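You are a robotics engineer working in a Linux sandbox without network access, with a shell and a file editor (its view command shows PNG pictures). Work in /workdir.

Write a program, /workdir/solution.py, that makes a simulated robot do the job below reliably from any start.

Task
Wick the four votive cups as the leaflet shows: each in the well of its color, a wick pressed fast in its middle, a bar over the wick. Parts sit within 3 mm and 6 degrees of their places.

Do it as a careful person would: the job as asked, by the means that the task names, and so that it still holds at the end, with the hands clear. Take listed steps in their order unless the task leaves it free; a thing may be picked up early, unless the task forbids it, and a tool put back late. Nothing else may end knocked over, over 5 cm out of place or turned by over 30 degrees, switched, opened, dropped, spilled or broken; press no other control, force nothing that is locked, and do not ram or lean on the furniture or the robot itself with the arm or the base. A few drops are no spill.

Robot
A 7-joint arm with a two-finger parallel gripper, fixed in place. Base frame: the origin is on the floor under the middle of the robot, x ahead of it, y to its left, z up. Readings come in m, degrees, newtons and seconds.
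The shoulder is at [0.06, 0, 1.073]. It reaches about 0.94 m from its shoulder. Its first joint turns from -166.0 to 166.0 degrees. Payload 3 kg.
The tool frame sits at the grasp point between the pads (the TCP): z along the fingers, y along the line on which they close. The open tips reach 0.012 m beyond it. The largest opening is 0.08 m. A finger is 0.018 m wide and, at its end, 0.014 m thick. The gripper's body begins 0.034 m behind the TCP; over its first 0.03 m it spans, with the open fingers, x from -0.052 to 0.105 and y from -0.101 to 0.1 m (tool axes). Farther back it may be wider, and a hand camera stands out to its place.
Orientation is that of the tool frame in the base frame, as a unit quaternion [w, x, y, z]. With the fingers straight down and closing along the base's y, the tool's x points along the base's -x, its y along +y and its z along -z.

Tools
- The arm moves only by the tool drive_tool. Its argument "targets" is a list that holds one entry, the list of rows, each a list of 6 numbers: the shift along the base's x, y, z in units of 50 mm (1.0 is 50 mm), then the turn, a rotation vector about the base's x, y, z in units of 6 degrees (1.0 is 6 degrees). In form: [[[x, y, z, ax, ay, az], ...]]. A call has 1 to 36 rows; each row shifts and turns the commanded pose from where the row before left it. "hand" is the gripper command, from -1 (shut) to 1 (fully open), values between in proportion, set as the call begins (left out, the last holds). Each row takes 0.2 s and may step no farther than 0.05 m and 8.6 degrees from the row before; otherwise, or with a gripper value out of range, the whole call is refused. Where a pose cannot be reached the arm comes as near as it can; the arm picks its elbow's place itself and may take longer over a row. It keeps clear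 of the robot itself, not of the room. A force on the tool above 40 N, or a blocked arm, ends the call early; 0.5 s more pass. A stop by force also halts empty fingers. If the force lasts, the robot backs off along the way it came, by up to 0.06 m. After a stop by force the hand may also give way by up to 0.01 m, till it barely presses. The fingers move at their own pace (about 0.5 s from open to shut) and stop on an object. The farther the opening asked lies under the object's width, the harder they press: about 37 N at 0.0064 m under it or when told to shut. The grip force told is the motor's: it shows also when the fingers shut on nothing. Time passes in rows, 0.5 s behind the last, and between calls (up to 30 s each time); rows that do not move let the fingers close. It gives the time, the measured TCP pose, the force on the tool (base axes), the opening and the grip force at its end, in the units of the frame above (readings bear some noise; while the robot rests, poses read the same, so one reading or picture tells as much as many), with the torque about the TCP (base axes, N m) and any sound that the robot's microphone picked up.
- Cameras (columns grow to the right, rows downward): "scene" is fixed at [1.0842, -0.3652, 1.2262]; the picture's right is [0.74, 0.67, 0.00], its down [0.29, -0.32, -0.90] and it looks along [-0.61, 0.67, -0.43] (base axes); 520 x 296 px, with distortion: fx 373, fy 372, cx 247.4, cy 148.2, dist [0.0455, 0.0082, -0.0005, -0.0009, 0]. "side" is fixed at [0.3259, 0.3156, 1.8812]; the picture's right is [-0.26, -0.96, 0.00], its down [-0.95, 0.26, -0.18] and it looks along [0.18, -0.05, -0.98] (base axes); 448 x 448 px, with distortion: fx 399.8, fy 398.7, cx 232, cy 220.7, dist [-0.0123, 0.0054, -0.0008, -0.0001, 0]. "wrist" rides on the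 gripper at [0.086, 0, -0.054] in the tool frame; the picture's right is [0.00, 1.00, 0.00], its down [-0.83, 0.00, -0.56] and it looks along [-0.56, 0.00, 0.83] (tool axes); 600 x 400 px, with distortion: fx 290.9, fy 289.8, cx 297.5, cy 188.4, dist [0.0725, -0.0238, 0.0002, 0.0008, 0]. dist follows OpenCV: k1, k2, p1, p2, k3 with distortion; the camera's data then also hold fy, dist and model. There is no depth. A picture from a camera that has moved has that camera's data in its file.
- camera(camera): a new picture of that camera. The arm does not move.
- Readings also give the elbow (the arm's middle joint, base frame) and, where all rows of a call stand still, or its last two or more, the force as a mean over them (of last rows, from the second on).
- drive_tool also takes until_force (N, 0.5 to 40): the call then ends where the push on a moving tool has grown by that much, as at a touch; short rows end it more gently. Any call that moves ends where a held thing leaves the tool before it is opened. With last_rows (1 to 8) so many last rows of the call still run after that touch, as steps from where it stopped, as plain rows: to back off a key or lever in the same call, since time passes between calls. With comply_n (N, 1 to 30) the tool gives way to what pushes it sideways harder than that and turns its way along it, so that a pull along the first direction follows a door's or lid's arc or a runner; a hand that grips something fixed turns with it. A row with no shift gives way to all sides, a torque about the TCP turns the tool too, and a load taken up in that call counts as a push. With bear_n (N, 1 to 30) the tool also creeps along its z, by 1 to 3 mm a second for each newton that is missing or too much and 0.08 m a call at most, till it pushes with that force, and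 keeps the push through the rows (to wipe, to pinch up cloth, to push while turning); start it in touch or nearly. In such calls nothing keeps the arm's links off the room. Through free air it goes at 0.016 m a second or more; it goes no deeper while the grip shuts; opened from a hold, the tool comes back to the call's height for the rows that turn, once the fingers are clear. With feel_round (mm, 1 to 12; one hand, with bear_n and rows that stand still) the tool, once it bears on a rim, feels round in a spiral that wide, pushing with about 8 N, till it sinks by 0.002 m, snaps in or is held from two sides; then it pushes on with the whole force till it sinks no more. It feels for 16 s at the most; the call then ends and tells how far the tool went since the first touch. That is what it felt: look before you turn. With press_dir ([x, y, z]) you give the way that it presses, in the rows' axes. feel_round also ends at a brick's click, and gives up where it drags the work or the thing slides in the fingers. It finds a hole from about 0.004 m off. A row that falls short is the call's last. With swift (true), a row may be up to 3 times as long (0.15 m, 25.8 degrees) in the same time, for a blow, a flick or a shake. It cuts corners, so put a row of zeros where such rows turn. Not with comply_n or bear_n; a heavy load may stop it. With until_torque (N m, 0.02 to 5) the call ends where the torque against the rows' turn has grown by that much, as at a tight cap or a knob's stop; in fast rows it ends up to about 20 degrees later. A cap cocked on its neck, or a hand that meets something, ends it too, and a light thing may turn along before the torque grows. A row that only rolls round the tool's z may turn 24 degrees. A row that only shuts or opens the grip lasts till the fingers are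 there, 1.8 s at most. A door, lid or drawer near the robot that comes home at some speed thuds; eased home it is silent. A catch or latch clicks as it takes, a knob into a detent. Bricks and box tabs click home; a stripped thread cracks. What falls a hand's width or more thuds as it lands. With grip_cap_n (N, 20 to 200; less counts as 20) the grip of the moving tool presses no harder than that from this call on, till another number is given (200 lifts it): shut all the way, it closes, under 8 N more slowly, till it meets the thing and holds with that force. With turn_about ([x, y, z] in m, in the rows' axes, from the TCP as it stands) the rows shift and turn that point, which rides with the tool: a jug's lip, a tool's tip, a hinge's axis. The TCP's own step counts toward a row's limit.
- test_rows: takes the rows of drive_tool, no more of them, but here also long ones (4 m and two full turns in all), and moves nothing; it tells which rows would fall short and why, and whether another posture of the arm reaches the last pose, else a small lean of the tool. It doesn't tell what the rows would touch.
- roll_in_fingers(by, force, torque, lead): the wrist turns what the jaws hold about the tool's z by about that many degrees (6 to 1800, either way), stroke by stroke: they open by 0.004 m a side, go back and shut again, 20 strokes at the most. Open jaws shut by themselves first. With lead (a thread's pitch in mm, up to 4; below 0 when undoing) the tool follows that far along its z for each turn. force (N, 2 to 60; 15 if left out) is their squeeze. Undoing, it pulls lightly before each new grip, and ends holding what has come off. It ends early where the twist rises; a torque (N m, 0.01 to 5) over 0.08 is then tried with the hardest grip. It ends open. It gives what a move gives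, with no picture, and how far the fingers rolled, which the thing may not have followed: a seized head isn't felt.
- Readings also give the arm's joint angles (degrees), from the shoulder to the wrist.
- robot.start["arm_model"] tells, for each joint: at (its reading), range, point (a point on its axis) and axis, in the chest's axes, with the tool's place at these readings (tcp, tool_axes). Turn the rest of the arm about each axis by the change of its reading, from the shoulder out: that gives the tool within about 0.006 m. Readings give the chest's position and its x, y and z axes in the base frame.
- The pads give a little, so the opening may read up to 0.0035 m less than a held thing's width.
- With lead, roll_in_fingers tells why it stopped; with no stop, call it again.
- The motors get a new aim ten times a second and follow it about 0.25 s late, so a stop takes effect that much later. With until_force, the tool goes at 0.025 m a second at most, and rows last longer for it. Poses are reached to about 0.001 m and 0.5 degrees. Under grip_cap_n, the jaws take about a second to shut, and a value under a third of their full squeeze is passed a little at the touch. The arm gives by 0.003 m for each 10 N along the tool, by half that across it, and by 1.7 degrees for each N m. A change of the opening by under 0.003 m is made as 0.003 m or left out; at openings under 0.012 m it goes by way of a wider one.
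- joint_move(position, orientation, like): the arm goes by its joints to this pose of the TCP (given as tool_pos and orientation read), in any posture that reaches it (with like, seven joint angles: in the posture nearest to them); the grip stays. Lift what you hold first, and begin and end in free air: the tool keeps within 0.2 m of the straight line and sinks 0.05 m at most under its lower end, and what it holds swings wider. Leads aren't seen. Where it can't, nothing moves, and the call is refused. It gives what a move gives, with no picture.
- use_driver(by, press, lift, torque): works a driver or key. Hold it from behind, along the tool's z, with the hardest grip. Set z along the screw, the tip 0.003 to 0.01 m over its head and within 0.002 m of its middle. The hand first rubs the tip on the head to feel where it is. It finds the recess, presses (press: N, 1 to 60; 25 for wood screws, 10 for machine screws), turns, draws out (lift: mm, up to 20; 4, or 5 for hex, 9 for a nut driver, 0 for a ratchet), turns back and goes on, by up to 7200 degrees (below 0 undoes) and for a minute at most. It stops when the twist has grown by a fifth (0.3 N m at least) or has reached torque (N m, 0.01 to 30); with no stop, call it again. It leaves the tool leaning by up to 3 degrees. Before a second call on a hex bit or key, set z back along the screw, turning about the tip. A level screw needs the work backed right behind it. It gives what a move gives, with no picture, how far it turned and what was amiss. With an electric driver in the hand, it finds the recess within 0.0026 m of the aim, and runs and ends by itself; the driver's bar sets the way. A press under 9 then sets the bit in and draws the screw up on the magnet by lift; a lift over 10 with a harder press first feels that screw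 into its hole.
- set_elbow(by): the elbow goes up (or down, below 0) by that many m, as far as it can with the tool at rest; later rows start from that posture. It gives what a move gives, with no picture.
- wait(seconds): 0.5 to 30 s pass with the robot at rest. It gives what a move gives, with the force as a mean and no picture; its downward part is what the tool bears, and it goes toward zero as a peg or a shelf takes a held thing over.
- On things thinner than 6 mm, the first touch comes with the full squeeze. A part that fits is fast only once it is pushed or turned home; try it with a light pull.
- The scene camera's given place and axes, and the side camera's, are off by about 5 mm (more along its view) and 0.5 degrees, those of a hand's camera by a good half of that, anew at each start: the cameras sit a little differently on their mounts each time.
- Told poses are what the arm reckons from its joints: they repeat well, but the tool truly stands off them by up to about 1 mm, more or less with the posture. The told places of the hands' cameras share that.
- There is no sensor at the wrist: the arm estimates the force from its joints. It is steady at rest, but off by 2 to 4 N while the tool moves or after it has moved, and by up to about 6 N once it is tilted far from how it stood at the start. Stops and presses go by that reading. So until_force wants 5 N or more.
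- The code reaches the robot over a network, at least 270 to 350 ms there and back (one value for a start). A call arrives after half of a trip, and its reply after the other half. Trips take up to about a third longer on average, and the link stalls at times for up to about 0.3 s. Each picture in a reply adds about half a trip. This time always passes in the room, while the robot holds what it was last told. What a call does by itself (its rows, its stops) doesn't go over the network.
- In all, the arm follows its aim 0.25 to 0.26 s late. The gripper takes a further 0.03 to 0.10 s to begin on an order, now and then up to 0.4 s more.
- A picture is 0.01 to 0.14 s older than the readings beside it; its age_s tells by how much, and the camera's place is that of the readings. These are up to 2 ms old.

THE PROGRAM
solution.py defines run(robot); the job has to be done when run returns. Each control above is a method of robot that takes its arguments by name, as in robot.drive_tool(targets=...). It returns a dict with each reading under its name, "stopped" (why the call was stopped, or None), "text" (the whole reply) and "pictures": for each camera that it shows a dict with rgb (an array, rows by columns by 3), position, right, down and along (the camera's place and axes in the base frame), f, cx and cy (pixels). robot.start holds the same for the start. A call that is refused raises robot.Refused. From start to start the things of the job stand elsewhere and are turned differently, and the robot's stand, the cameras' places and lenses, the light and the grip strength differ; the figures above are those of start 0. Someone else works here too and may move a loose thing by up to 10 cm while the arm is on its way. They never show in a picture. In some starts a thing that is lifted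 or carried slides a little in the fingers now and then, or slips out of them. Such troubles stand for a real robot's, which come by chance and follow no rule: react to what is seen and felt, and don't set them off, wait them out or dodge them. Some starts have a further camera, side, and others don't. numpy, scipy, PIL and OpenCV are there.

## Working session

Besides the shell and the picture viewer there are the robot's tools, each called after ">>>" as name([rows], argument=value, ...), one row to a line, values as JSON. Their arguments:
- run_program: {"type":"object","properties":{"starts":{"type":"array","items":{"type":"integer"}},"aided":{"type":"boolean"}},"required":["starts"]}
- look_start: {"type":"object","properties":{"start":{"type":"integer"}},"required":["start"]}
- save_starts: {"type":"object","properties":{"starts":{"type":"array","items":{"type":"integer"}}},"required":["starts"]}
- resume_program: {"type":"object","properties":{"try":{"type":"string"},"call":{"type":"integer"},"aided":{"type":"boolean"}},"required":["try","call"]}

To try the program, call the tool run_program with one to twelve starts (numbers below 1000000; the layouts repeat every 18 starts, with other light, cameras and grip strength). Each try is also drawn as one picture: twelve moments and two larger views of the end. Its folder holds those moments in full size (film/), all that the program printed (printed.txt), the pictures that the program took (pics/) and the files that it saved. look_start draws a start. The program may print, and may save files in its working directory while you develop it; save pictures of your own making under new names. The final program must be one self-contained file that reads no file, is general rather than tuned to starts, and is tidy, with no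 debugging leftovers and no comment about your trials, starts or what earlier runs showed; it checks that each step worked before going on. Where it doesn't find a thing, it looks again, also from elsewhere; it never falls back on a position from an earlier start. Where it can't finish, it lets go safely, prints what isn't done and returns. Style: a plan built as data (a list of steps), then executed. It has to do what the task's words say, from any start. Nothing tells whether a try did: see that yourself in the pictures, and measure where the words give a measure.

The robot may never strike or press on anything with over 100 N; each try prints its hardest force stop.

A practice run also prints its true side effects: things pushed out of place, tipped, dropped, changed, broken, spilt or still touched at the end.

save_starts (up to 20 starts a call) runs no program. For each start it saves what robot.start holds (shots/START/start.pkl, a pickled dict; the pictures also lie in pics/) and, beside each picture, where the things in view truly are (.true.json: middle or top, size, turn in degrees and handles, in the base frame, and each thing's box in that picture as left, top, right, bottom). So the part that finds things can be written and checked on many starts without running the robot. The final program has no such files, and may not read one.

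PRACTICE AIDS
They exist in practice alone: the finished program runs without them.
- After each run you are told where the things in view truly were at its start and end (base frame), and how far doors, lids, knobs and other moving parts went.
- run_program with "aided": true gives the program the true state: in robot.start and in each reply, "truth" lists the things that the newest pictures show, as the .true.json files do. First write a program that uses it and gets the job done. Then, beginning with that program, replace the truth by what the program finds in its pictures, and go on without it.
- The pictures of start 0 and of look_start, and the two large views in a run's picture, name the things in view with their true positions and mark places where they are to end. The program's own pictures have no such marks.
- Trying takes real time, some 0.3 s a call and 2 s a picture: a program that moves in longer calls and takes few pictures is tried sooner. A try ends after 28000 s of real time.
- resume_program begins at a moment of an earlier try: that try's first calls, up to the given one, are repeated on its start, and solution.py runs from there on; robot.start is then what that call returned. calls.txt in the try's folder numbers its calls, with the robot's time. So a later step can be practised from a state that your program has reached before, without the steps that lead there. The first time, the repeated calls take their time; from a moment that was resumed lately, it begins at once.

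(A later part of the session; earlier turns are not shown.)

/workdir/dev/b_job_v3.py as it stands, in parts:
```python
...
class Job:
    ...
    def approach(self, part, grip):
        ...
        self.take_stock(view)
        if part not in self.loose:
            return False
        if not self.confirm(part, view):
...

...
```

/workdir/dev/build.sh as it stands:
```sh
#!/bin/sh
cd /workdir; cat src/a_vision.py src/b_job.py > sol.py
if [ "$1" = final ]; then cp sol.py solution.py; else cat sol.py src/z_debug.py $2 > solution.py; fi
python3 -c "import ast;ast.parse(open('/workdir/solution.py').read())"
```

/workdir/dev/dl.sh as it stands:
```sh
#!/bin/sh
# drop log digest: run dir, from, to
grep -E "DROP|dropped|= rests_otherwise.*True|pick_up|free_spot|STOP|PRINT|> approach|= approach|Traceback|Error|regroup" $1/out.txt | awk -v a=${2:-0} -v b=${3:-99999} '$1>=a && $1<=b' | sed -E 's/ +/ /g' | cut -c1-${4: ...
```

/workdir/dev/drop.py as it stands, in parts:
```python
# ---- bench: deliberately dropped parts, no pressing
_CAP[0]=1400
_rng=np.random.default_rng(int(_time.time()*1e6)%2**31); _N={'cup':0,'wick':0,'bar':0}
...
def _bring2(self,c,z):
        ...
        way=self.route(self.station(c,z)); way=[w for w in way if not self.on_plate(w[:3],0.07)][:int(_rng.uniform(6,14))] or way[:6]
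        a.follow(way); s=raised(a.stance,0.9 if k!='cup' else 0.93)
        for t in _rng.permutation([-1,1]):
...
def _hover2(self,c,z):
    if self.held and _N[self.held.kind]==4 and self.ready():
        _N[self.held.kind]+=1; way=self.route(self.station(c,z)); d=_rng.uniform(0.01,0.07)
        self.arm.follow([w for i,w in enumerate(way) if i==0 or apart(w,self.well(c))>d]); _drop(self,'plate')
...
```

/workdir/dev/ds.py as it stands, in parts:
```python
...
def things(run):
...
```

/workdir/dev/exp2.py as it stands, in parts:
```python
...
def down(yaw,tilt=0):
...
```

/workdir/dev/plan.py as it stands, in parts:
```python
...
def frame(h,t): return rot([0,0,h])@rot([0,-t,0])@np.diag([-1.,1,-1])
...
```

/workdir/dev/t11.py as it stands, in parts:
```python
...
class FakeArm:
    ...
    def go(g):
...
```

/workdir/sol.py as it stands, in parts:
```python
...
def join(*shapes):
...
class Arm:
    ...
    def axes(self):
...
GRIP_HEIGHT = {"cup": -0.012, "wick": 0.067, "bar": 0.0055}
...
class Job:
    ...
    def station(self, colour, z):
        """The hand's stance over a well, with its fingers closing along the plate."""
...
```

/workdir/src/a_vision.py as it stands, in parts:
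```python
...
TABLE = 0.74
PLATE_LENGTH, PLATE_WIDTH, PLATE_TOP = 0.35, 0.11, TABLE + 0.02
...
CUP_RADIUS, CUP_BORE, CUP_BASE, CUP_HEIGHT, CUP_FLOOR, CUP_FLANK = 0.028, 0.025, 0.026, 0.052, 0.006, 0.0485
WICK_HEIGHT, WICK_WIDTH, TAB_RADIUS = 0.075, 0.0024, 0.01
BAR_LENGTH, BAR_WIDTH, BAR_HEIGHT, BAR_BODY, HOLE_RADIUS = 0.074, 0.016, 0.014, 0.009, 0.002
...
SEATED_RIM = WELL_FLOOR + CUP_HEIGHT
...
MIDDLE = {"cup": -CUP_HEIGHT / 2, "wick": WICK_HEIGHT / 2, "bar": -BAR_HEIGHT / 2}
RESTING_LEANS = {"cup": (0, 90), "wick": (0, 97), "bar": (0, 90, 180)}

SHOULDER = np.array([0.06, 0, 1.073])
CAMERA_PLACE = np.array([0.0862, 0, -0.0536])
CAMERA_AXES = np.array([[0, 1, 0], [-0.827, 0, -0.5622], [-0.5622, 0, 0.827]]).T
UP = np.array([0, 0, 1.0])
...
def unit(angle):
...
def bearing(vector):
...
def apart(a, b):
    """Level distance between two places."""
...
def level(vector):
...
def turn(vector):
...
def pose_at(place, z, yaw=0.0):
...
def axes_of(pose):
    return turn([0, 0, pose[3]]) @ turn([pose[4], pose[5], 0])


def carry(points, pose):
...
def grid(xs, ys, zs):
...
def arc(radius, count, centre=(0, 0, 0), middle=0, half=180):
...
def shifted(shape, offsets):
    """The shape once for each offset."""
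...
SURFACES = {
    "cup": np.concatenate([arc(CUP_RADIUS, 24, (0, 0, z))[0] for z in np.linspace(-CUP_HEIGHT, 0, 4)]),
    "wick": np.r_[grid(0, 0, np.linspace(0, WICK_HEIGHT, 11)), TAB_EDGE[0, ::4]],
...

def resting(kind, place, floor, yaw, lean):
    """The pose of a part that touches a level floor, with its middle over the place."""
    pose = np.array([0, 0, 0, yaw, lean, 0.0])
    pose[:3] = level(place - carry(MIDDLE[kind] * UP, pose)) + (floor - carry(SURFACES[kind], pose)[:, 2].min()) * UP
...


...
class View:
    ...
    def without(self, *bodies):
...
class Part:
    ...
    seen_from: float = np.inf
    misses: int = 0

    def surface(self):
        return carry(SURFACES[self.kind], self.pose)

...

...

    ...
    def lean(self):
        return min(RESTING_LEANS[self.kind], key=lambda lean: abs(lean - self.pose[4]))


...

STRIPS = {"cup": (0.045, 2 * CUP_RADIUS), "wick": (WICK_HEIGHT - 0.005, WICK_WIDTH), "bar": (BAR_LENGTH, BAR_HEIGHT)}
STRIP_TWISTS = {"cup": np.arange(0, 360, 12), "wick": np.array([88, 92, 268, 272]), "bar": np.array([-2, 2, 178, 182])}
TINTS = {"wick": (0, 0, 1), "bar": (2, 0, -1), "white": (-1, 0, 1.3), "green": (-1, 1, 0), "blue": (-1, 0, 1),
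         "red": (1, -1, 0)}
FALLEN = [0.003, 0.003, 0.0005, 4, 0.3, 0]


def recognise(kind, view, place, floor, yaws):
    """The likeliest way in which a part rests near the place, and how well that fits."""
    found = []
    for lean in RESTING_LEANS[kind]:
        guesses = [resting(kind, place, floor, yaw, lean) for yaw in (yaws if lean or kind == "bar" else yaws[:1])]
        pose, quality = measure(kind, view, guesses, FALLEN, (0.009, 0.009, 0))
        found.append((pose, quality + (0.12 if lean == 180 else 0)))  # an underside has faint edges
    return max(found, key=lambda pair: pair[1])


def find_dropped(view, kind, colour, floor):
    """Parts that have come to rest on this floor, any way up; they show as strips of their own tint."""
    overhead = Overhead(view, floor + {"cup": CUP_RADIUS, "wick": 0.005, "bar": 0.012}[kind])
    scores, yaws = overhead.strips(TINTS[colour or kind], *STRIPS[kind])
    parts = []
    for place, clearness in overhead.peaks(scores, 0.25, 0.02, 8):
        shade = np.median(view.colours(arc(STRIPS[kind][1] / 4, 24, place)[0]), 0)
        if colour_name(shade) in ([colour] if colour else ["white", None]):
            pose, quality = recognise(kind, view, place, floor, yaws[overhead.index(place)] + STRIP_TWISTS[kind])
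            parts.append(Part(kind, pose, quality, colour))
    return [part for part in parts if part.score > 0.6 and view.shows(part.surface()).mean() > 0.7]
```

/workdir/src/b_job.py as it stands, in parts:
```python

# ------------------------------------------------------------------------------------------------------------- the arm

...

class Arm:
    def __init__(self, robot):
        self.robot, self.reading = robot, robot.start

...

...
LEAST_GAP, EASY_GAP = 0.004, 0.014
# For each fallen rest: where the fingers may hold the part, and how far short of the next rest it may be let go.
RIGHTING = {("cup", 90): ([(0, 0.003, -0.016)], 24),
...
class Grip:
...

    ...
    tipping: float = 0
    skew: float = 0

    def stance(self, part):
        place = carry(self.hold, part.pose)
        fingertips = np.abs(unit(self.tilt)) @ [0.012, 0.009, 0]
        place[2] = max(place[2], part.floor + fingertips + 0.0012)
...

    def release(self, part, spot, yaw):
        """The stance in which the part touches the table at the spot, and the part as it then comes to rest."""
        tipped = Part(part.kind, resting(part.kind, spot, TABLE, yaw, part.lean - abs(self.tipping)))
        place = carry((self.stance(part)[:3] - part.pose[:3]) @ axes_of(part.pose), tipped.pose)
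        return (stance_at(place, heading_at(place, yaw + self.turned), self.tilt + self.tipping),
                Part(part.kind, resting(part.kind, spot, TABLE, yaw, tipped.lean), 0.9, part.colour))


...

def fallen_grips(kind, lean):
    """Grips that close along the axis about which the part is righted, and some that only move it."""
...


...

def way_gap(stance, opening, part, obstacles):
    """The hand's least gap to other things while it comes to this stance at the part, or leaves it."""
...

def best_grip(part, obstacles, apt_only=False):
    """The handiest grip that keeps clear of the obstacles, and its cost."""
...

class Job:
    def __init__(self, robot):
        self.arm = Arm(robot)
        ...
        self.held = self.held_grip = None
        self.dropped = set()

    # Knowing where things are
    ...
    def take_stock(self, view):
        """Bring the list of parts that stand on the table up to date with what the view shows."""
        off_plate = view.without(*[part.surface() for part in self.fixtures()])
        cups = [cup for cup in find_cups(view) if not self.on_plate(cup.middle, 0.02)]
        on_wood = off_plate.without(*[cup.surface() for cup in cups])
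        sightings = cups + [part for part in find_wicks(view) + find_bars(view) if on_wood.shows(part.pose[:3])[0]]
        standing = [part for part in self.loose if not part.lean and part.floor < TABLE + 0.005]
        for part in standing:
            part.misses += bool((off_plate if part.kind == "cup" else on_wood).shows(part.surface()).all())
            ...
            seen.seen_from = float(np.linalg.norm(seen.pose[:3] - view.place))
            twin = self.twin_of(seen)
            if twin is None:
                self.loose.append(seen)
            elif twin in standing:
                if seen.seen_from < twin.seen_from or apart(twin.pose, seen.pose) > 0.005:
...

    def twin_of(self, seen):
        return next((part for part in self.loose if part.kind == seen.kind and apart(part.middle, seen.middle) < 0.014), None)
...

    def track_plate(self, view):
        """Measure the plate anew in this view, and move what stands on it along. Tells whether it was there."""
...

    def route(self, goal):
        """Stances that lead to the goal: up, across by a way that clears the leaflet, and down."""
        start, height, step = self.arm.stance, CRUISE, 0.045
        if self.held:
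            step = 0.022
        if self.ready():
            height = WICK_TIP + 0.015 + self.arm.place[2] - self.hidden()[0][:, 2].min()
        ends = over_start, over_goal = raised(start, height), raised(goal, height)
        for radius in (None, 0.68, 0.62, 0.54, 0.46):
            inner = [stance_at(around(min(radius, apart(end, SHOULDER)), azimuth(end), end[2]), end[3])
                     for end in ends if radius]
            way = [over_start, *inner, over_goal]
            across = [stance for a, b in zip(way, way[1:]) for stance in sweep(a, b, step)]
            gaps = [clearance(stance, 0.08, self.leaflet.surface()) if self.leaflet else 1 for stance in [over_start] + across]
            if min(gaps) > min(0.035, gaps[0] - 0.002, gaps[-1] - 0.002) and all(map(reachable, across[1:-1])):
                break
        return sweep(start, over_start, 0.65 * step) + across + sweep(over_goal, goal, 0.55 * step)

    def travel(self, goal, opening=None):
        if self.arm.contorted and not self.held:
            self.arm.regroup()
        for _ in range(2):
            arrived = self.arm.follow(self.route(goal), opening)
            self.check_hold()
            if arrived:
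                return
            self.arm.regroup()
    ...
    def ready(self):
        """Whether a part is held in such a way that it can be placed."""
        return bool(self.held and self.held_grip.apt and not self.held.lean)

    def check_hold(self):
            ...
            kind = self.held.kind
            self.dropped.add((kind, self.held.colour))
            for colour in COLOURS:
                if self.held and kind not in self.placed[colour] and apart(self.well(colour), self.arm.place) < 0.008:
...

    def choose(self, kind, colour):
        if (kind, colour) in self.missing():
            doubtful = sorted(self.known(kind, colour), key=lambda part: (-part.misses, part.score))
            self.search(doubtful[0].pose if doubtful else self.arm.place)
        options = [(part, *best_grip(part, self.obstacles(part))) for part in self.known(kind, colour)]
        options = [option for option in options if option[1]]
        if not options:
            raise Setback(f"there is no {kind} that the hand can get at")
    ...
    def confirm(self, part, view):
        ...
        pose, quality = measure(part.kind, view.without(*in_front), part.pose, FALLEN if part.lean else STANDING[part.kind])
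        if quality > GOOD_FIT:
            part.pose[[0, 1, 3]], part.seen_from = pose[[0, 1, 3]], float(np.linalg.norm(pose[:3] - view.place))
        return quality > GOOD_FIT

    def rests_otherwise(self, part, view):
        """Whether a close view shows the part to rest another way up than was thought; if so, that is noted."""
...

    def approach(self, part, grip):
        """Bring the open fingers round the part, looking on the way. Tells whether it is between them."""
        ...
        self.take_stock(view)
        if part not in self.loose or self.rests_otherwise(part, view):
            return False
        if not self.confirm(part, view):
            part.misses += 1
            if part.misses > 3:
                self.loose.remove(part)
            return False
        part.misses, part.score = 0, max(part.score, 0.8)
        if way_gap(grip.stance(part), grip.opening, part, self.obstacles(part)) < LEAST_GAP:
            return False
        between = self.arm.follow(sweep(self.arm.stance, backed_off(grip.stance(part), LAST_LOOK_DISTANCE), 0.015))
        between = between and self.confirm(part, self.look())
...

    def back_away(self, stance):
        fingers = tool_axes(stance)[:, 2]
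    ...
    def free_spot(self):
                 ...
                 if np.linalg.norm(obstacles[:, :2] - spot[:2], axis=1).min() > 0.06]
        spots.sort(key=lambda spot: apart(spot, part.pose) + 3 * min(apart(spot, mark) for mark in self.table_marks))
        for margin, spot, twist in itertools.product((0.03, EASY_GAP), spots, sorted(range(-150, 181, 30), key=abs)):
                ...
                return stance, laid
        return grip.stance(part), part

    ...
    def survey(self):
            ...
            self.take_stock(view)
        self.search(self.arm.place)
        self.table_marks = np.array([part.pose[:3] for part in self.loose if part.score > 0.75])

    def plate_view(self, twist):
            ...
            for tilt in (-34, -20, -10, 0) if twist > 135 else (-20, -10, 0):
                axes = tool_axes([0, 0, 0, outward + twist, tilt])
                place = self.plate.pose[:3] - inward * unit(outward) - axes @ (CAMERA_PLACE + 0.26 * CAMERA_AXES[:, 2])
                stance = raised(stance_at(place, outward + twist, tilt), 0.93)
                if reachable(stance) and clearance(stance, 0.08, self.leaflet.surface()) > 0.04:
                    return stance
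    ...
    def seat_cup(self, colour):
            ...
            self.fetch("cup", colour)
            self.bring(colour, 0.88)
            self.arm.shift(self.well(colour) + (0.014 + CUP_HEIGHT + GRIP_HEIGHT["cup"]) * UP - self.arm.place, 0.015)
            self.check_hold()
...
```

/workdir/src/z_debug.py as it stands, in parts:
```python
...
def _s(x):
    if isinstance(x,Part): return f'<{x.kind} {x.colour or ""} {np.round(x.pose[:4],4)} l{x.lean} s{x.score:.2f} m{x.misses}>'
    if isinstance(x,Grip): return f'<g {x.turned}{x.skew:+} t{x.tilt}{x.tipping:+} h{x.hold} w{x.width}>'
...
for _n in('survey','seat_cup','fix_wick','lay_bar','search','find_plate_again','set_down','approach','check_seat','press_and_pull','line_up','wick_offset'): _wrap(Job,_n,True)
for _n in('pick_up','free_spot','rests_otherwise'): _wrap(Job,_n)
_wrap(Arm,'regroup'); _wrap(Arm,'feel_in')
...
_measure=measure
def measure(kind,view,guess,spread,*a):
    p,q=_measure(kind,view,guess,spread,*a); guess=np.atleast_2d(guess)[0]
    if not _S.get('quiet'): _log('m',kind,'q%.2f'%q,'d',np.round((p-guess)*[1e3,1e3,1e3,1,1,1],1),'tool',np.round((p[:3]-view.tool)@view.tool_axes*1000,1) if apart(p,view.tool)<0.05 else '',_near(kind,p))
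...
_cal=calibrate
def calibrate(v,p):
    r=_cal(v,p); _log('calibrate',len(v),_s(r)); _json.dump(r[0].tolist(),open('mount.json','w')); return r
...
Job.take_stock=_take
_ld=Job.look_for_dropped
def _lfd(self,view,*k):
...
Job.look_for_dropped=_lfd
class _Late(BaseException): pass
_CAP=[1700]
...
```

```bash
cd /workdir && cp src/a_vision.py dev/a_vision_v4.py && cp src/b_job.py dev/b_job_v4.py && python3 - <<'E'
def sub(s,a,b,n=1):
    assert s.count(a)>=1,a
    assert n==0 or s.count(a)==n,(a,s.count(a))
    return s.replace(a,b)
def between(s,a,b,new):
    i=s.index(a); j=s.index(b,i) if b else len(s)
    return s[:i]+new+s[j:]
p='src/a_vision.py'; s=open(p).read()
s=sub(s,'''RESTING_LEANS = {"cup": (0, 90), "wick": (0, 97), "bar": (0, 90, 180)}
''','''RESTING_LEANS = {"cup": (0, 90), "wick": (0, 97), "bar": (0, 90, 180)}
LEANS = {"cup": (0, 20, 35, 50, 70, 90), "wick": (0, 25, 38, 65, 75, 86, 97, 110), "bar": (0, 90, 180)}
''')
s=sub(s,"return turn([0, 0, pose[3]]) @ turn([pose[4], pose[5], 0])",'return Rotation.from_euler("ZYX", [pose[3], pose[5], pose[4]], degrees=True).as_matrix()')
s=sub(s,"def resting(kind, place, floor, yaw, lean):","def resting(kind, place, floor, yaw, lean, pitch=0.0):")
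s=sub(s,"pose = np.array([0, 0, 0, yaw, lean, 0.0])","pose = np.array([0, 0, 0, yaw, lean, pitch], float)")
s=sub(s,"    misses: int = 0\n","    misses: int = 0\n    doubtful: bool = False\n")
s=sub(s,'''        return min(RESTING_LEANS[self.kind], key=lambda lean: abs(lean - self.pose[4]))
''','''        return min(LEANS[self.kind], key=lambda lean: abs(lean - self.pose[4]))

    @property
    def pitched(self):
        return self.kind == "bar" and abs(self.pose[5]) > 7

    @property
    def standing(self):
        return not self.lean and not self.pitched and self.floor < TABLE + 0.005
''')
s=between(s,"def measure(","def calibrate(",'''def measure(kind, views, guesses, spread, search=(0.004, 0.004, 0), reaches=CLOSE_REACHES):
    """A thing's exact pose near one of the guesses, and how well it fits; search spans the tool's level x, y and up."""
    def model(pose):
        return [term for view in views for term in outline(kind, view, pose)]

    views, found = np.atleast_1d(views), []
    heading = bearing(views[0].tool_axes[:, 1]) - 90
    for guess in np.atleast_2d(guesses):
        step = 1.5 * views[0].pixel(guess[:3])
        offsets = grid(*[step * np.arange(-(span // step), span // step + 1) for span in search]) @ turn([0, 0, heading]).T
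        scores = -np.linalg.norm(offsets, axis=1) * 5
        for view, shape, width in model(guess):
            scores += (view.rod_score if width else view.edge_score)(shifted(shape[:, ::2], offsets))
        found.append((scores.max(), guess + np.r_[offsets[scores.argmax()], 0, 0, 0]))
    likeliest = sorted(found, key=lambda pair: -pair[0])[:3]
    return max((fit(model, guess, spread, reaches) for _, guess in likeliest), key=lambda pair: pair[1])


''')
s=between(s,"STRIPS = {",None,'''STRIPS = {"cup": (0.045, 2 * CUP_RADIUS), "wick": (WICK_HEIGHT - 0.005, WICK_WIDTH), "bar": (BAR_LENGTH, BAR_HEIGHT)}
STRIP_TWISTS = {"cup": range(0, 360, 15), "wick": (-2, 2, 178, 182), "bar": (-2, 2, 178, 182)}
TINTS = {"wick": (0, 0, 1), "bar": (2, 0, -1), "white": (-1, 0, 1.3), "green": (-1, 1, 0), "blue": (-1, 0, 1),
         "red": (1, -1, 0)}
FALLEN = [0.003, 0.003, 0.0005, 4, 0.3, 0]


def find_strips(view, kind, colour):
    """Where such parts may be lying, any way up: they show as strips of their own tint."""
    overhead = Overhead(view, TABLE + {"cup": CUP_RADIUS, "wick": 0.005, "bar": 0.012}[kind])
    scores, yaws = overhead.strips(TINTS[colour or kind], *STRIPS[kind])
    parts = []
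    for place, clearness in overhead.peaks(scores, 0.25, 0.02, 20):
        shade = np.median(view.colours(arc(STRIPS[kind][1] / 4, 24, place)[0]), 0)
        if colour_name(shade) in ([colour] if colour else ["white", None]):
            yaw = yaws[overhead.index(place)] + 90 * (kind == "wick")
            parts.append(Part(kind, resting(kind, place, TABLE, yaw, RESTING_LEANS[kind][1]), clearness, colour))
    return parts


def recognise(kind, views, sightings, floors):
    """How a part rests near one of these sightings, flat on one of the floors or propped up, and how well that fits."""
    pitches, found = (0, -17, 17) if kind == "bar" else (0,), []
    for lean in LEANS[kind]:
        twists = STRIP_TWISTS[kind] if lean or kind == "bar" else (0,)
        guesses = [resting(kind, seen.middle, floor, seen.pose[3] + twist, lean, pitch)
                   for seen, floor, twist, pitch in itertools.product(sightings, floors, twists, pitches)]
        pose, quality = measure(kind, views, guesses, [0.003, 0.003, 0.005, 4, 4, 5 * (kind == "bar")], (0.009, 0.009, 0))
        found.append(Part(kind, pose, quality + (0.12 if lean == 180 else 0)))  # an underside has faint edges
    best = max(found, key=lambda part: part.score)
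    for lean, floor in itertools.product(RESTING_LEANS[kind], floors):
        flat = resting(kind, best.middle, floor, best.pose[3], lean)
        if np.abs(carry(SURFACES[kind], flat) - best.surface()).max() < 0.004:
            return measure(kind, views, flat, FALLEN if lean else np.multiply(FALLEN, [1, 1, 1, 1, 0, 0]))[0], best.score
    return best.pose, best.score
''')
open(p,'w').write(s)

p='src/b_job.py'; s=open(p).read()
s=sub(s,'''class Arm:
''','''def least_height(stance, opening, load, points):
    """How high an upright hand has to be here to pass over the points, with its load given in the tool's frame."""
    middles, halves = hand_boxes(opening)
    lows, highs = np.r_[middles - halves, [load.min(0)]], np.r_[middles + halves, [load.max(0)]]
    local = ((points - stance[:3]) @ tool_axes(stance))[:, None, :2]
    under = np.all((local > lows[:, :2] - 0.025) & (local < highs[:, :2] + 0.025), axis=-1)
    return (np.where(under, points[:, 2:], PLATE_TOP).max(0) + highs[:, 2]).max() + 0.02


def facing(place, distance, heading, tilt):
    """The stance from which the camera looks straight at the place."""
    back = tool_axes([0, 0, 0, heading, tilt]) @ (CAMERA_PLACE + distance * CAMERA_AXES[:, 2])
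    return stance_at(place[:3] - back, heading, tilt)


def alike(a, b):
    return apart(a, b) < 0.11 and abs(a[3] - b[3]) < 20 and abs(a[4] - b[4]) < 9


class Arm:
''')
s=between(s,"# For each fallen rest","JAWS =",'''# Where the fingers may hold a fallen part, and how far short of its next rest it may be let go.
HOLDS = {"cup": [(0, 0.003, -0.016)], "wick": [(0, 0, 0.045), (0, 0, 0.058)],
         "bar": [(0, 0.008, -0.001), (0, 0.013, -0.001)], "upturned bar": [(0, 0.004, -0.016)]}
MOST_SHORT = {"cup": 24, "wick": 16, "bar": 24}
''')
s=sub(s,"    skew: float = 0\n","    skew: float = 0\n    above: float = 0\n")
s=sub(s,"        place = carry(self.hold, part.pose)\n","        place = carry(self.hold, part.pose) + self.above * UP\n")
s=sub(s,"tipped = Part(part.kind, resting(part.kind, spot, TABLE, yaw, part.lean - abs(self.tipping)))",
 "tipped = Part(part.kind, resting(part.kind, spot, TABLE, yaw, part.pose[4] - abs(self.tipping), part.pose[5]))\n        lean = min(RESTING_LEANS[part.kind], key=lambda lean: abs(lean - tipped.pose[4]))")
s=sub(s,"Part(part.kind, resting(part.kind, spot, TABLE, yaw, tipped.lean), 0.9, part.colour))","Part(part.kind, resting(part.kind, spot, TABLE, yaw, lean), 0.9, part.colour, doubtful=not part.standing))")
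s=between(s,"def fallen_grips(","def way_gap(",'''def righting_grips(kind, lean):
    """Grips that close along the axis about which the part has fallen over."""
    part, grips = Part(kind, resting(kind, UP, TABLE, 0, lean)), []
    holds, needed = (HOLDS["upturned bar"], 90) if lean == 180 else (HOLDS[kind], lean)
    for (turned, way), tilt, hold in itertools.product(((90, -1), (270, 1)), range(-48, 31, 6), holds):
        for short in range(0, min(MOST_SHORT[kind] + 1, needed), 4):
            grip = Grip(turned, tilt, hold, *JAWS[kind], 0, True, way * (needed - short))
            drop = max(LEAST_GAP + 0.001 - headroom(grip.release(part, UP, 0)[0]), 0)
            grip.cost = 2 * short + 4000 * drop + 0.2 * abs(tilt + grip.tipping)
            if drop < 0.012:
                grips.append(grip)
    return grips


def moving_grips(kind):
    """Grips that only get a fallen part away from where it lies."""
    tilts, aboves = (0, 15, -15, 30, -30, 42, -42), (0, 0.004, 0.008)
    if kind == "bar":
        ways = [(turned, skew, (along, 0, MIDDLE[kind]), 0.04, BAR_WIDTH)
                for turned in (0, 180) for skew in (0, -20, 20) for along in (0, -0.012, 0.012, -0.024, 0.024)]
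    else:
        ways = [(turned, skew, (0, 0, along), *JAWS[kind]) for turned in (90, 270) for skew in (0, -20, 20, -40, 40)
                for along in {"cup": (-0.016, -0.026), "wick": (0.045, 0.03, 0.058, 0.068)}[kind]]
    return [Grip(turned, tilt, hold, opening, width, 150 + abs(tilt) + abs(skew) + 3000 * above, skew=skew, above=above)
            for (turned, skew, hold, opening, width), tilt, above in itertools.product(ways, tilts, aboves)]


@functools.cache
def grips_for(kind, lean, pitched):
    if pitched:
        return moving_grips(kind)
    return righting_grips(kind, lean) + moving_grips(kind) if lean else upright_grips(kind)


''')
s=between(s,"def best_grip(","# -----------",'''def best_grip(part, obstacles, shunned=(), apt_only=False):
    """The handiest grip that keeps clear of the obstacles and is unlike the shunned stances, and its cost."""
    def effort(grip):
        heading = heading_at(part.pose, part.pose[3] + grip.turned + grip.skew)
        return grip.cost + 30 * (not grip.apt) + abs(heading - azimuth(part.pose)) / 30

    best = (None, np.inf)
    grips = [grip for grip in grips_for(part.kind, part.lean, part.pitched) if grip.apt or not apt_only]
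    for grip in sorted(grips, key=effort):
        if effort(grip) >= best[1]:
            break
        stance = grip.stance(part)
        gap = way_gap(stance, grip.opening, part, obstacles)
        cost = effort(grip) + 6000 * max(EASY_GAP - gap, 0) + 200 * max(0.03 - gap, 0)
        cost += 200 * sum(alike(stance, other) for other in shunned)
        if gap >= LEAST_GAP and cost < best[1]:
            best = grip, cost
    return best


''')
s=sub(s,"        self.dropped = set()\n","        self.mishap, self.dismissed, self.shunned = None, [], []\n")
s=sub(s,'''        off_plate = view.without(*[part.surface() for part in self.fixtures()])
''','''        standing = [part for part in self.loose if part.standing]
        view = view.without(*[part.surface() for part in self.loose if not part.standing])
        off_plate = view.without(*[part.surface() for part in self.fixtures()])
''')
s=sub(s,"        standing = [part for part in self.loose if not part.lean and part.floor < TABLE + 0.005]\n","")
s=sub(s,'''            twin = self.twin_of(seen)
            if twin is None:
                self.loose.append(seen)
''','''            seen.doubtful, twin = self.mishap is not None, twin_of(seen, self.loose)
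            if not twin and not twin_of(seen, self.dismissed):
                self.loose.append(seen)
''')
s=between(s,"    def twin_of(self","    def track_plate(",'''    def close_stances(self, place, distance):
        """Three stances round a place, from which it is seen at about that distance."""
        obstacles = self.obstacles()
        for more, tilt, twist in itertools.product((0, 0.04, 0.09), (-22, -10, 0, 15), (0, -45, 45, -90, 90)):
            middle = facing(place, distance + more, azimuth(place) + twist, tilt)
            stances = [middle + np.r_[0.05 * unit(middle[3] + side), 0, 0] for side in (0, 120, 240)]
            if all(reachable(stance) and clearance(stance, 0.08, obstacles) > 0.025 for stance in stances):
                return stances
        return []

    def examine(self, part):
        """Look closely from three sides at a doubtful part. Note how it truly rests, or else dismiss it."""
        views = [self.look_from(stance) for stance in self.close_stances(part.middle, 0.24)]
        self.loose = [other for other in self.loose if other is not part]
        if views:
            strips = [seen for seen in find_strips(views[0], part.kind, part.colour) if apart(seen.middle, part.middle) < 0.03]
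            floors = (TABLE, PLATE_TOP, SEATED_RIM)[:1 + self.on_plate(part.middle, 0.04) + self.on_plate(part.middle)]
            pose, quality = recognise(part.kind, views, [part] + strips[:1], floors)
            seen = Part(part.kind, pose, 0.9, part.colour)
            if quality > 0.55 and not twin_of(seen, self.fixtures()):
                self.loose = [other for other in self.loose if not twin_of(seen, [other])] + [seen]
                return
        self.dismissed.append(part)

    def clear_doubts(self, key):
        for part in self.known(*key):
            if part.doubtful and part.score > 0.75 and part in self.loose:
                self.examine(part)

    def look_for_fallen(self, view, key, near):
        """Examine the likeliest places in the view at which such a part may have come to lie."""
        def promise(seen):
            return seen.score - apart(seen.middle, near) / (1.5 if seen.kind == "cup" else 0.6)

        sure = [part for part in self.fixtures() + self.loose if part.score > 0.75 and not part.misses]
        view = view.without(*[part.surface() for part in sure if part is not self.plate])
        strips = [seen for seen in find_strips(view, *key) if promise(seen) > 0.15 and not twin_of(seen, self.dismissed)]
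        for seen in sorted(strips, key=promise, reverse=True)[:3]:
            if key in self.missing():
                self.examine(seen)

    def search(self, keys, near):
        """Look from more and more places, beginning near there, till none of these parts is missing."""
        angles = azimuth(self.plate.pose) + np.arange(-60, 61, 15)
        stances = [stance_at(around(radius, angle, z), angle, tilt) for angle in angles[np.abs(angles) < 135]
                   for radius, z, tilt in ((0.52, 1.05, -22), (0.64, 1.0, -8))]
        stances = [stance for stance in stances if clearance(stance, 0.08, self.leaflet.surface()) > 0.04]
        stances.sort(key=lambda stance: apart(stance, near))
        if self.mishap is not None:
            stances = self.close_stances(pose_at(near, TABLE), 0.3)[:2] + stances
        for stance in stances:
            if not set(keys).intersection(self.missing()):
                return
            view = self.look_from(stance)
            self.take_stock(view)
            for key in keys if self.mishap is not None else ():
                self.clear_doubts(key)
                if key in self.missing():
                    self.look_for_fallen(view, key, near)
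        self.mishap, self.dismissed = near if self.mishap is None else self.mishap, []

''')
s=sub(s,'''class Job:
''','''def twin_of(seen, parts):
    return next((part for part in parts if part.kind == seen.kind and apart(part.middle, seen.middle) < 0.014), None)


class Job:
''')
s=between(s,"    def route(self, goal):","    def travel(",'''    def route(self, goal):
        """Stances that lead to the goal: up, across by a way that clears the leaflet, and down."""
        start, step = self.arm.stance, 0.022 if self.held else 0.045
        ends = raised(start, CRUISE), raised(goal, CRUISE)
        for radius in (None, 0.68, 0.62, 0.54, 0.46):
            inner = [stance_at(around(min(radius, apart(end, SHOULDER)), azimuth(end), end[2]), end[3])
                     for end in ends if radius]
            way = [ends[0], *inner, ends[1]]
            across = np.array([ends[0]] + [stance for a, b in zip(way, way[1:]) for stance in sweep(a, b, step)])
            if self.ready():
                across[:, 2] = self.carrying_heights(across, start[2], goal[2])
            gaps = [clearance(stance, 0.08, self.leaflet.surface()) if self.leaflet else 1 for stance in across]
            if min(gaps) > min(0.035, gaps[0] - 0.002, gaps[-1] - 0.002) and all(map(reachable, across[2:-1])):
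                break
        return sweep(start, across[0], 0.65 * step) + list(across[1:]) + sweep(across[-1], goal, 0.55 * step)

    def carrying_heights(self, way, first, last):
        """Heights along the way at which the held part just clears all things, so that it could not fall far."""
        load = (carry(SURFACES[self.held.kind], self.held_pose()) - self.arm.place) @ self.arm.axes
        obstacles = self.obstacles()
        needed = np.clip([least_height(stance, self.arm.opening, load, obstacles) for stance in way], min(first, last), CRUISE)
        needed[[0, -1]] = np.maximum(needed[[0, -1]], [first, last])
        steps = np.arange(len(way))
        return (needed - 0.015 * np.maximum(np.abs(steps - steps[:, None]) - 1, 0)).max(1)

''')
s=sub(s,'''            self.arm.regroup()
        raise Setback("the arm does not get where it should")''','''            self.arm.regroup()
        self.shunned.append(goal)
        raise Setback("the arm does not get where it should")''')
s=sub(s,"return bool(self.held and self.held_grip.apt and not self.held.lean)","return bool(self.held and self.held_grip.apt and not self.held_grip.tipping)")
s=sub(s,"            self.dropped.add((kind, self.held.colour))\n","            self.mishap, self.dismissed = self.arm.place, []\n")
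s=between(s,"    def choose(self","        options = [option for",'''    def choose(self, kind, colour):
        self.clear_doubts((kind, colour))
        if (kind, colour) in self.missing():
            places = [part.pose for part in self.known(kind, colour) if part.misses] + [self.mishap, self.arm.place]
            self.search([(kind, colour)], next(place for place in places if place is not None))
        options = [(part, *best_grip(part, self.obstacles(part), self.shunned)) for part in self.known(kind, colour)]
''')
s=between(s,"    def rests_otherwise(","    def approach(","")
s=sub(s,"        if part not in self.loose or self.rests_otherwise(part, view):\n","        if part not in self.loose:\n")
s=sub(s,'''            part.misses += 1
            if part.misses > 3:
''','''            part.misses, part.doubtful = part.misses + 1, self.mishap is not None
            if part.misses > 3:
''')
s=sub(s,"        if way_gap(grip.stance(part), grip.opening, part, self.obstacles(part)) < LEAST_GAP:\n","        if part.doubtful or way_gap(grip.stance(part), grip.opening, part, self.obstacles(part)) < LEAST_GAP:\n")
s=between(s,"        between = self.arm.follow(sweep(self.arm.stance","    def back_away(",'''        free = self.arm.follow(sweep(self.arm.stance, backed_off(grip.stance(part), LAST_LOOK_DISTANCE), 0.015))
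        if free and self.confirm(part, self.look()):
            self.arm.shift(level(backed_off(grip.stance(part), LAST_LOOK_DISTANCE)[:3] - self.arm.place))
            free = self.arm.ease(grip.stance(part)[:3] - self.arm.place)
            if free and self.confirm(part, self.look()) and apart(grip.stance(part), self.arm.place) < 0.0025:
                return True
        if not free:
            self.shunned.append(grip.stance(part))
        part.doubtful = not part.standing
        self.back_away(grip.stance(part))
        return False

''')
s=between(s,"        spots.sort(key=lambda spot: apart(spot, part.pose)","        return grip.stance(part), part",'''        efforts = [apart(spot, part.pose) + 3 * min(apart(spot, mark) for mark in self.table_marks) for spot in spots]
        choices = sorted(itertools.product(range(len(spots)), range(-150, 181, 30)),
                         key=lambda choice: efforts[choice[0]] + abs(choice[1]) / 300)
        for margin, (number, twist) in itertools.product((0.03, EASY_GAP), choices):
            spot = spots[number]
            stance, laid = grip.release(part, spot, part.pose[3] + azimuth(spot) - azimuth(part.pose) + twist)
            stance[2] += max(LEAST_GAP + 0.001 - headroom(stance), 0)
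            unhindered = min(margin, clearance(stance, None, laid.surface()) - 0.001)
            if way_gap(stance, grip.opening, laid, obstacles) >= max(unhindered, LEAST_GAP) \\
                    and not any(alike(stance, other) for other in self.shunned) \\
                    and best_grip(laid, obstacles, apt_only=True)[1] < (90 if laid.lean else 6):
                return stance, laid
''')
s=sub(s,"        self.search(self.arm.place)\n","        self.search(self.missing(), self.arm.place)\n")
s=sub(s,'''                axes = tool_axes([0, 0, 0, outward + twist, tilt])
                place = self.plate.pose[:3] - inward * unit(outward) - axes @ (CAMERA_PLACE + 0.26 * CAMERA_AXES[:, 2])
                stance = raised(stance_at(place, outward + twist, tilt), 0.93)
''','''                stance = raised(facing(self.plate.pose[:3] - inward * unit(outward), 0.26, outward + twist, tilt), 0.93)
''')
s=sub(s,"            self.bring(colour, 0.88)\n","            self.bring(colour, 0.865)\n")
s=sub(s,'''        if quality > GOOD_FIT:
            part.pose, part.score, part.misses = pose, 1.0, 0
            self.loose.append(part)
''','''        self.mishap = self.well(colour)
        if quality > GOOD_FIT:
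            self.loose.append(Part(kind, pose, 1.0, part.colour))
''')
open(p,'w').write(s)

p='src/z_debug.py'; s=open(p).read()
s=sub(s,"'free_spot','rests_otherwise'","'free_spot'")
s=sub(s,"l{x.lean} s","l{x.pose[4]:.0f} p{x.pose[5]:.0f} s")
s=sub(s,"m{x.misses}>'","m{x.misses}{\"?\"*x.doubtful}>'")
s=sub(s,"p,q=_measure(kind,view,guess,spread,*a); guess=np.atleast_2d(guess)[0]","p,q=_measure(kind,view,guess,spread,*a); guess=np.atleast_2d(guess)[0]; view=np.atleast_1d(view)[0]")
s=between(s,"_ld=Job.look_for_dropped","class _Late",'''_ex=Job.examine; _rec=recognise
def recognise(kind,views,*a):
    _S['quiet']=1; t=_time.process_time(); p,q=_rec(kind,views,*a); _S['quiet']=0; m=Part(kind,p).middle
    ts=[t for t in _S['truth'] or [] if kind in t['name']]; tr=min(ts,key=lambda t:apart(t['centre'],m)) if ts else None
    _log('recognise',_s(Part(kind,p,q)),'mid',_s(m),'truth',tr and (tr['centre'],tr['tilt']),'cpu %.1f'%(_time.process_time()-t)); return p,q
def _examine(self,part):
    _log('examine',_s(part)); _ex(self,part)
Job.examine=_examine
''')
open(p,'w').write(s)
E
grep -n "lean\b" src/b_job.py | head -30; cat dev/t11.py | head -40; sed -i 's/dropped|= rests_otherwise.\*True/examine|recognise/' dev/dl.sh
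```

```text
248:        lean = min(RESTING_LEANS[part.kind], key=lambda lean: abs(lean - tipped.pose[4]))
251:                Part(part.kind, resting(part.kind, spot, TABLE, yaw, lean), 0.9, part.colour, doubtful=not part.standing))
269:def righting_grips(kind, lean):
271:    part, grips = Part(kind, resting(kind, UP, TABLE, 0, lean)), []
272:    holds, needed = (HOLDS["upturned bar"], 90) if lean == 180 else (HOLDS[kind], lean)
297:def grips_for(kind, lean, pitched):
300:    return righting_grips(kind, lean) + moving_grips(kind) if lean else upright_grips(kind)
319:    grips = [grip for grip in grips_for(part.kind, part.lean, part.pitched) if grip.apt or not apt_only]
596:        pose, quality = measure(part.kind, view.without(*in_front), part.pose, FALLEN if part.lean else STANDING[part.kind])
662:                    and best_grip(laid, obstacles, apt_only=True)[1] < (90 if laid.lean else 6):
721:        pose, quality = measure(kind, view, [self.held_pose() + [0, 0, 0, 0, 0, lean] for lean in leans], spread, search)
import sys,time; sys.path[:0]=['dev','.']
from ds import *; from sol import *
import sol
from multiprocessing import Pool
cv2.setNumThreads(1)
np.set_printoptions(precision=3,suppress=True,linewidth=200)
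class FakeArm:
    stance=stance_at([0.45,0.1,1.0],10)
    @property
    def place(s): return s.stance[:3]
def one(r):
    T=things(r); out=[]
    class R: start={}
    j=Job(R); j.arm=FakeArm()
    tl=[t for t in T if 'leaf' in t['name']][0]
    j.leaflet=Part('leaflet',pose_at(np.array(tl['centre'])-0.0965*unit(tl['yaw']+90),0.74,tl['yaw']))
    E=[l for l in entries(r) if l['tag'] in('survey',)]; V=[View(picture(l['file']),np.zeros(6),l['opening']) for l in E]
    pl,s=max((find_plate(v) for v in V),key=lambda f:f[1]); j.plate=Part('plate',pl); j.slots=dict(zip(COLOURS,SLOTS))
    for t in T:
        for k in('cup','wick','bar'):
            if k in t['name'] and not any(apart(t['centre'],p.pose)<0.01 for p in j.loose) and t['size'][2]<0.08 and max(t['size'])<0.09:
                j.loose.append(Part(k,pose_at(t['centre'],ON_TABLE[k],t['yaw']),1.0,next((c for c in COLOURS if c in t['name']),None)))
    j.table_marks=np.array([p.pose[:3] for p in j.loose])
    def go(g):
        way=j.route(g); bad=[i for i,s in enumerate(way) if not reachable(s)]
        gap=min(clearance(s,0.08,j.leaflet.surface()) for s in way)
        if bad or gap<0.02: out.append(f'[route bad {bad}/{len(way)} gap {gap:.3f} {g}]')
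        ob=j.obstacles(); wg=min(np.linalg.norm(ob[:,None]-wrist_of(s),axis=-1).min()-WRIST_RADIUS for s in way)
        if wg<0.01: out.append(f'[wrist gap {wg:.3f}]')
        j.arm.stance=g
    for tw in(175,90,0,-90): go(j.plate_view(tw))
    t0=time.time()
    for kind in('cup','wick','bar'):
        for c in COLOURS:
            for it in range(4):
                try: p,g=j.choose(kind,c if kind=='cup' else None)
                except Exception as e: out.append(f'FAIL {kind} {e} {[(round(apart(p.pose,SHOULDER),3)) for p in j.known(kind,c if kind=="cup" else None)]}'); break
                gap=way_gap(g.stance(p),g.opening,p,j.obstacles(p))
                if not g.apt or gap<0.012: out.append(f'{kind} r{apart(p.pose,SHOULDER):.2f} t{g.tilt} turn{g.turned} a{g.hold[0]} gap{gap*1000:.0f}')
                go(backed_off(g.stance(p),0.1)); j.arm.stance=g.stance(p); j.loose.remove(p)
```

```bash
cd /workdir && grep -c "def examine\|def carrying_heights\|def moving_grips" src/b_job.py && grep -c "def find_strips" src/a_vision.py && sh dev/build.sh x dev/drop.py && python3 -c "import solution" && rm -f out.txt && sed -n 40,70p dev/t11.py
```

```text
3
1
                go(backed_off(g.stance(p),0.1)); j.arm.stance=g.stance(p); j.loose.remove(p)
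                if g.apt: break
                j.held,j.held_grip=p,g
                try: st,laid=j.free_spot(); assert laid is not p
                except Exception as e: out.append(f'FAIL spot {e}'); j.held=None; break
                go(raised(st,st[2]+0.02)); j.held=None; laid.pose[3]={"bar": st[3] + 90 * (g.width == BAR_LENGTH)}.get(laid.kind, 0); j.loose.append(laid)
            go(j.station(c,0.885)); j.placed[c][kind]=Part(kind,pose_at(j.well(c),IN_PLACE[kind],j.arm.stance[3]))
    st=int(r.split('_')[-1].replace('start',''))
    print(st%18,len(j.table_marks),'%.0fs'%(time.time()-t0),'plate r%.2f'%apart(pl,SHOULDER),'; '.join(out),flush=True)
Pool(2).map(one,RUNS)
```

```bash
cd /workdir && python3 - <<'E'
p='dev/t11.py'; s=open(p).read()
s=s.replace("    def place(s): return s.stance[:3]\n","    def place(s): return s.stance[:3]\n    @property\n    def axes(s): return tool_axes(s.stance)\n    opening=0.03\n")
s=s.replace("        j.arm.stance=g\n","""        if j.ready():
            mins=[np.linalg.norm(ob[:,None]-carry(SURFACES[j.held.kind],pose_at(s,s[2]-GRIP_HEIGHT[j.held.kind],s[3])),axis=-1).min() for s in way[3:]]
            cl=min(clearance(s,j.arm.opening,ob) for s in way[3:])
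            H.append((j.held.kind,np.median([s[2] for s in way]),min(mins),cl,np.linalg.norm(np.diff(np.array(way)[:,:3],axis=0),axis=1).max()))
        j.arm.stance=g
""")
s=s.replace("T=things(r); out=[]","T=things(r); out=[]; H=[]")
s=s.replace("                if g.apt: break\n","                if g.apt:\n                    j.held,j.held_grip=p,g; j.arm.stance=raised(j.arm.stance,j.arm.stance[2]+0.02); j.arm.opening=g.width; break\n")
s=s.replace("            go(j.station(c,0.885)); j.placed","            j.travel=go; j.hover=lambda c,z: go(j.station(c,z)); j.bring(c,{'cup':0.865,'wick':0.89,'bar':0.885}[kind]); j.held=None; j.placed")
s=s.replace("'; '.join(out),flush","'; '.join(out),'|',*['%s z%.3f gap%.0f/%.0f step%.0f'%(k,np.median([h[1] for h in H if h[0]==k]),1e3*min(h[2] for h in H if h[0]==k),1e3*min(h[3] for h in H if h[0]==k),1e3*max(h[4] for h in H if h[0]==k)) for k in('cup','wick','bar')],flush")
open(p,'w').write(s)
E
timeout 550 python3 dev/t11.py 2>&1 | cut -c1-420 | sort -n
```

```text
0 12 5s plate r0.68 bar r0.62 t0 turn90 a0 gap40; bar r0.87 t-30 turn0 a0.012 gap14; [route bad []/39 gap 0.019 [  0.701   0.109   0.779 149.845 -30.   ]] | cup z0.851 gap23/52 step26 wick z0.890 gap21/46 step26 bar z0.853 gap26/20 step26
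1 12 2s plate r0.51 cup r0.81 t10 turn30 a0 gap39; bar r0.62 t0 turn180 a0 gap8 | cup z0.859 gap20/43 step25 wick z0.869 gap21/62 step26 bar z0.854 gap33/35 step26
2 12 2s plate r0.64  | cup z0.843 gap35/51 step26 wick z0.869 gap21/45 step23 bar z0.866 gap33/35 step26
2 12 2s plate r0.64  | cup z0.843 gap36/51 step26 wick z0.869 gap21/45 step23 bar z0.866 gap33/33 step26
3 12 2s plate r0.71 bar r0.79 t0 turn0 a-0.012 gap53 | cup z0.859 gap21/47 step26 wick z0.890 gap21/47 step26 bar z0.853 gap23/21 step26
4 12 7s plate r0.65 cup r0.63 t0 turn90 a0 gap8; bar r0.80 t18 turn0 a-0.012 gap14 | cup z0.858 gap20/41 step24 wick z0.880 gap21/48 step26 bar z0.864 gap25/31 step26
5 12 3s plate r0.60 bar r0.87 t-30 turn0 a0 gap23 | cup z0.853 gap19/38 step26 wick z0.891 gap21/48 step26 bar z0.879 gap20/27 step26
6 12 4s plate r0.62 wick r0.80 t10 turn105 a0 gap28; bar r0.65 t0 turn90 a0 gap14 | cup z0.859 gap20/37 step26 wick z0.891 gap21/48 step26 bar z0.866 gap31/20 step26
7 12 4s plate r0.62 cup r0.81 t10 turn225 a0 gap34; bar r0.77 t-20 turn0 a0 gap17 | cup z0.864 gap20/34 step26 wick z0.891 gap21/46 step27 bar z0.879 gap20/29 step26
8 12 3s plate r0.60 cup r0.81 t-10 turn195 a0 gap19; wick r0.80 t10 turn135 a0 gap27; wick r0.80 t10 turn90 a0 gap18; wick r0.87 t30 turn90 a0 gap44 | cup z0.835 gap20/37 step26 wick z0.884 gap21/46 step26 bar z0.867 gap22/27 step25
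9 12 2s plate r0.61 cup r0.80 t10 turn165 a0 gap42; bar r0.46 t0 turn0 a0 gap10 | cup z0.859 gap20/37 step25 wick z0.891 gap11/58 step24 bar z0.859 gap31/20 step25
10 12 2s plate r0.52 cup r0.47 t0 turn120 a0 gap10 | cup z0.857 gap37/51 step22 wick z0.869 gap21/49 step25 bar z0.853 gap26/21 step26
11 12 3s plate r0.57  | cup z0.865 gap20/34 step26 wick z0.891 gap20/42 step26 bar z0.866 gap26/22 step26
12 12 2s plate r0.62  | cup z0.859 gap20/48 step21 wick z0.889 gap21/52 step26 bar z0.866 gap33/30 step26
13 12 2s plate r0.61 cup r0.83 t-10 turn180 a0 gap62; bar r0.58 t0 turn0 a0 gap5 | cup z0.859 gap20/47 step24 wick z0.869 gap21/66 step26 bar z0.851 gap33/22 step26
14 12 2s plate r0.57 wick r0.80 t10 turn30 a0 gap68; wick r0.89 t38 turn75 a0 gap29; bar r0.63 t0 turn180 a0 gap9 | cup z0.859 gap20/48 step26 wick z0.869 gap21/40 step23 bar z0.852 gap26/20 step26
15 12 8s plate r0.61 wick r0.85 t20 turn45 a0 gap16; wick r0.86 t30 turn180 a0 gap31; bar r0.78 t-25 turn180 a0 gap16 | cup z0.859 gap22/50 step26 wick z0.884 gap21/47 step26 bar z0.871 gap25/20 step26
16 12 2s plate r0.64  | cup z0.865 gap25/39 step26 wick z0.891 gap20/53 step26 bar z0.872 gap20/24 step26
17 12 3s plate r0.72 wick r0.82 t10 turn90 a0 gap20; wick r0.85 t20 turn150 a0 gap14; wick r0.86 t-20 turn210 a0 gap35 | cup z0.864 gap10/38 step26 wick z0.883 gap21/63 step25 bar z0.851 gap24/32 step26
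```

```bash
cd /workdir && sed -i "s/s=raised(a.stance,0.9 if k!='cup' else 0.93)/s=raised(a.stance,0.9)/; s/_rng.uniform(0.01,0.07)/_rng.uniform(0.005,0.09)/; s/_CAP\[0\]=1400/_CAP[0]=1300/" dev/drop.py && sh dev/build.sh x dev/drop.py && python3 -c "import solution"; rm -f out.txt
```

```text
(no output)
```

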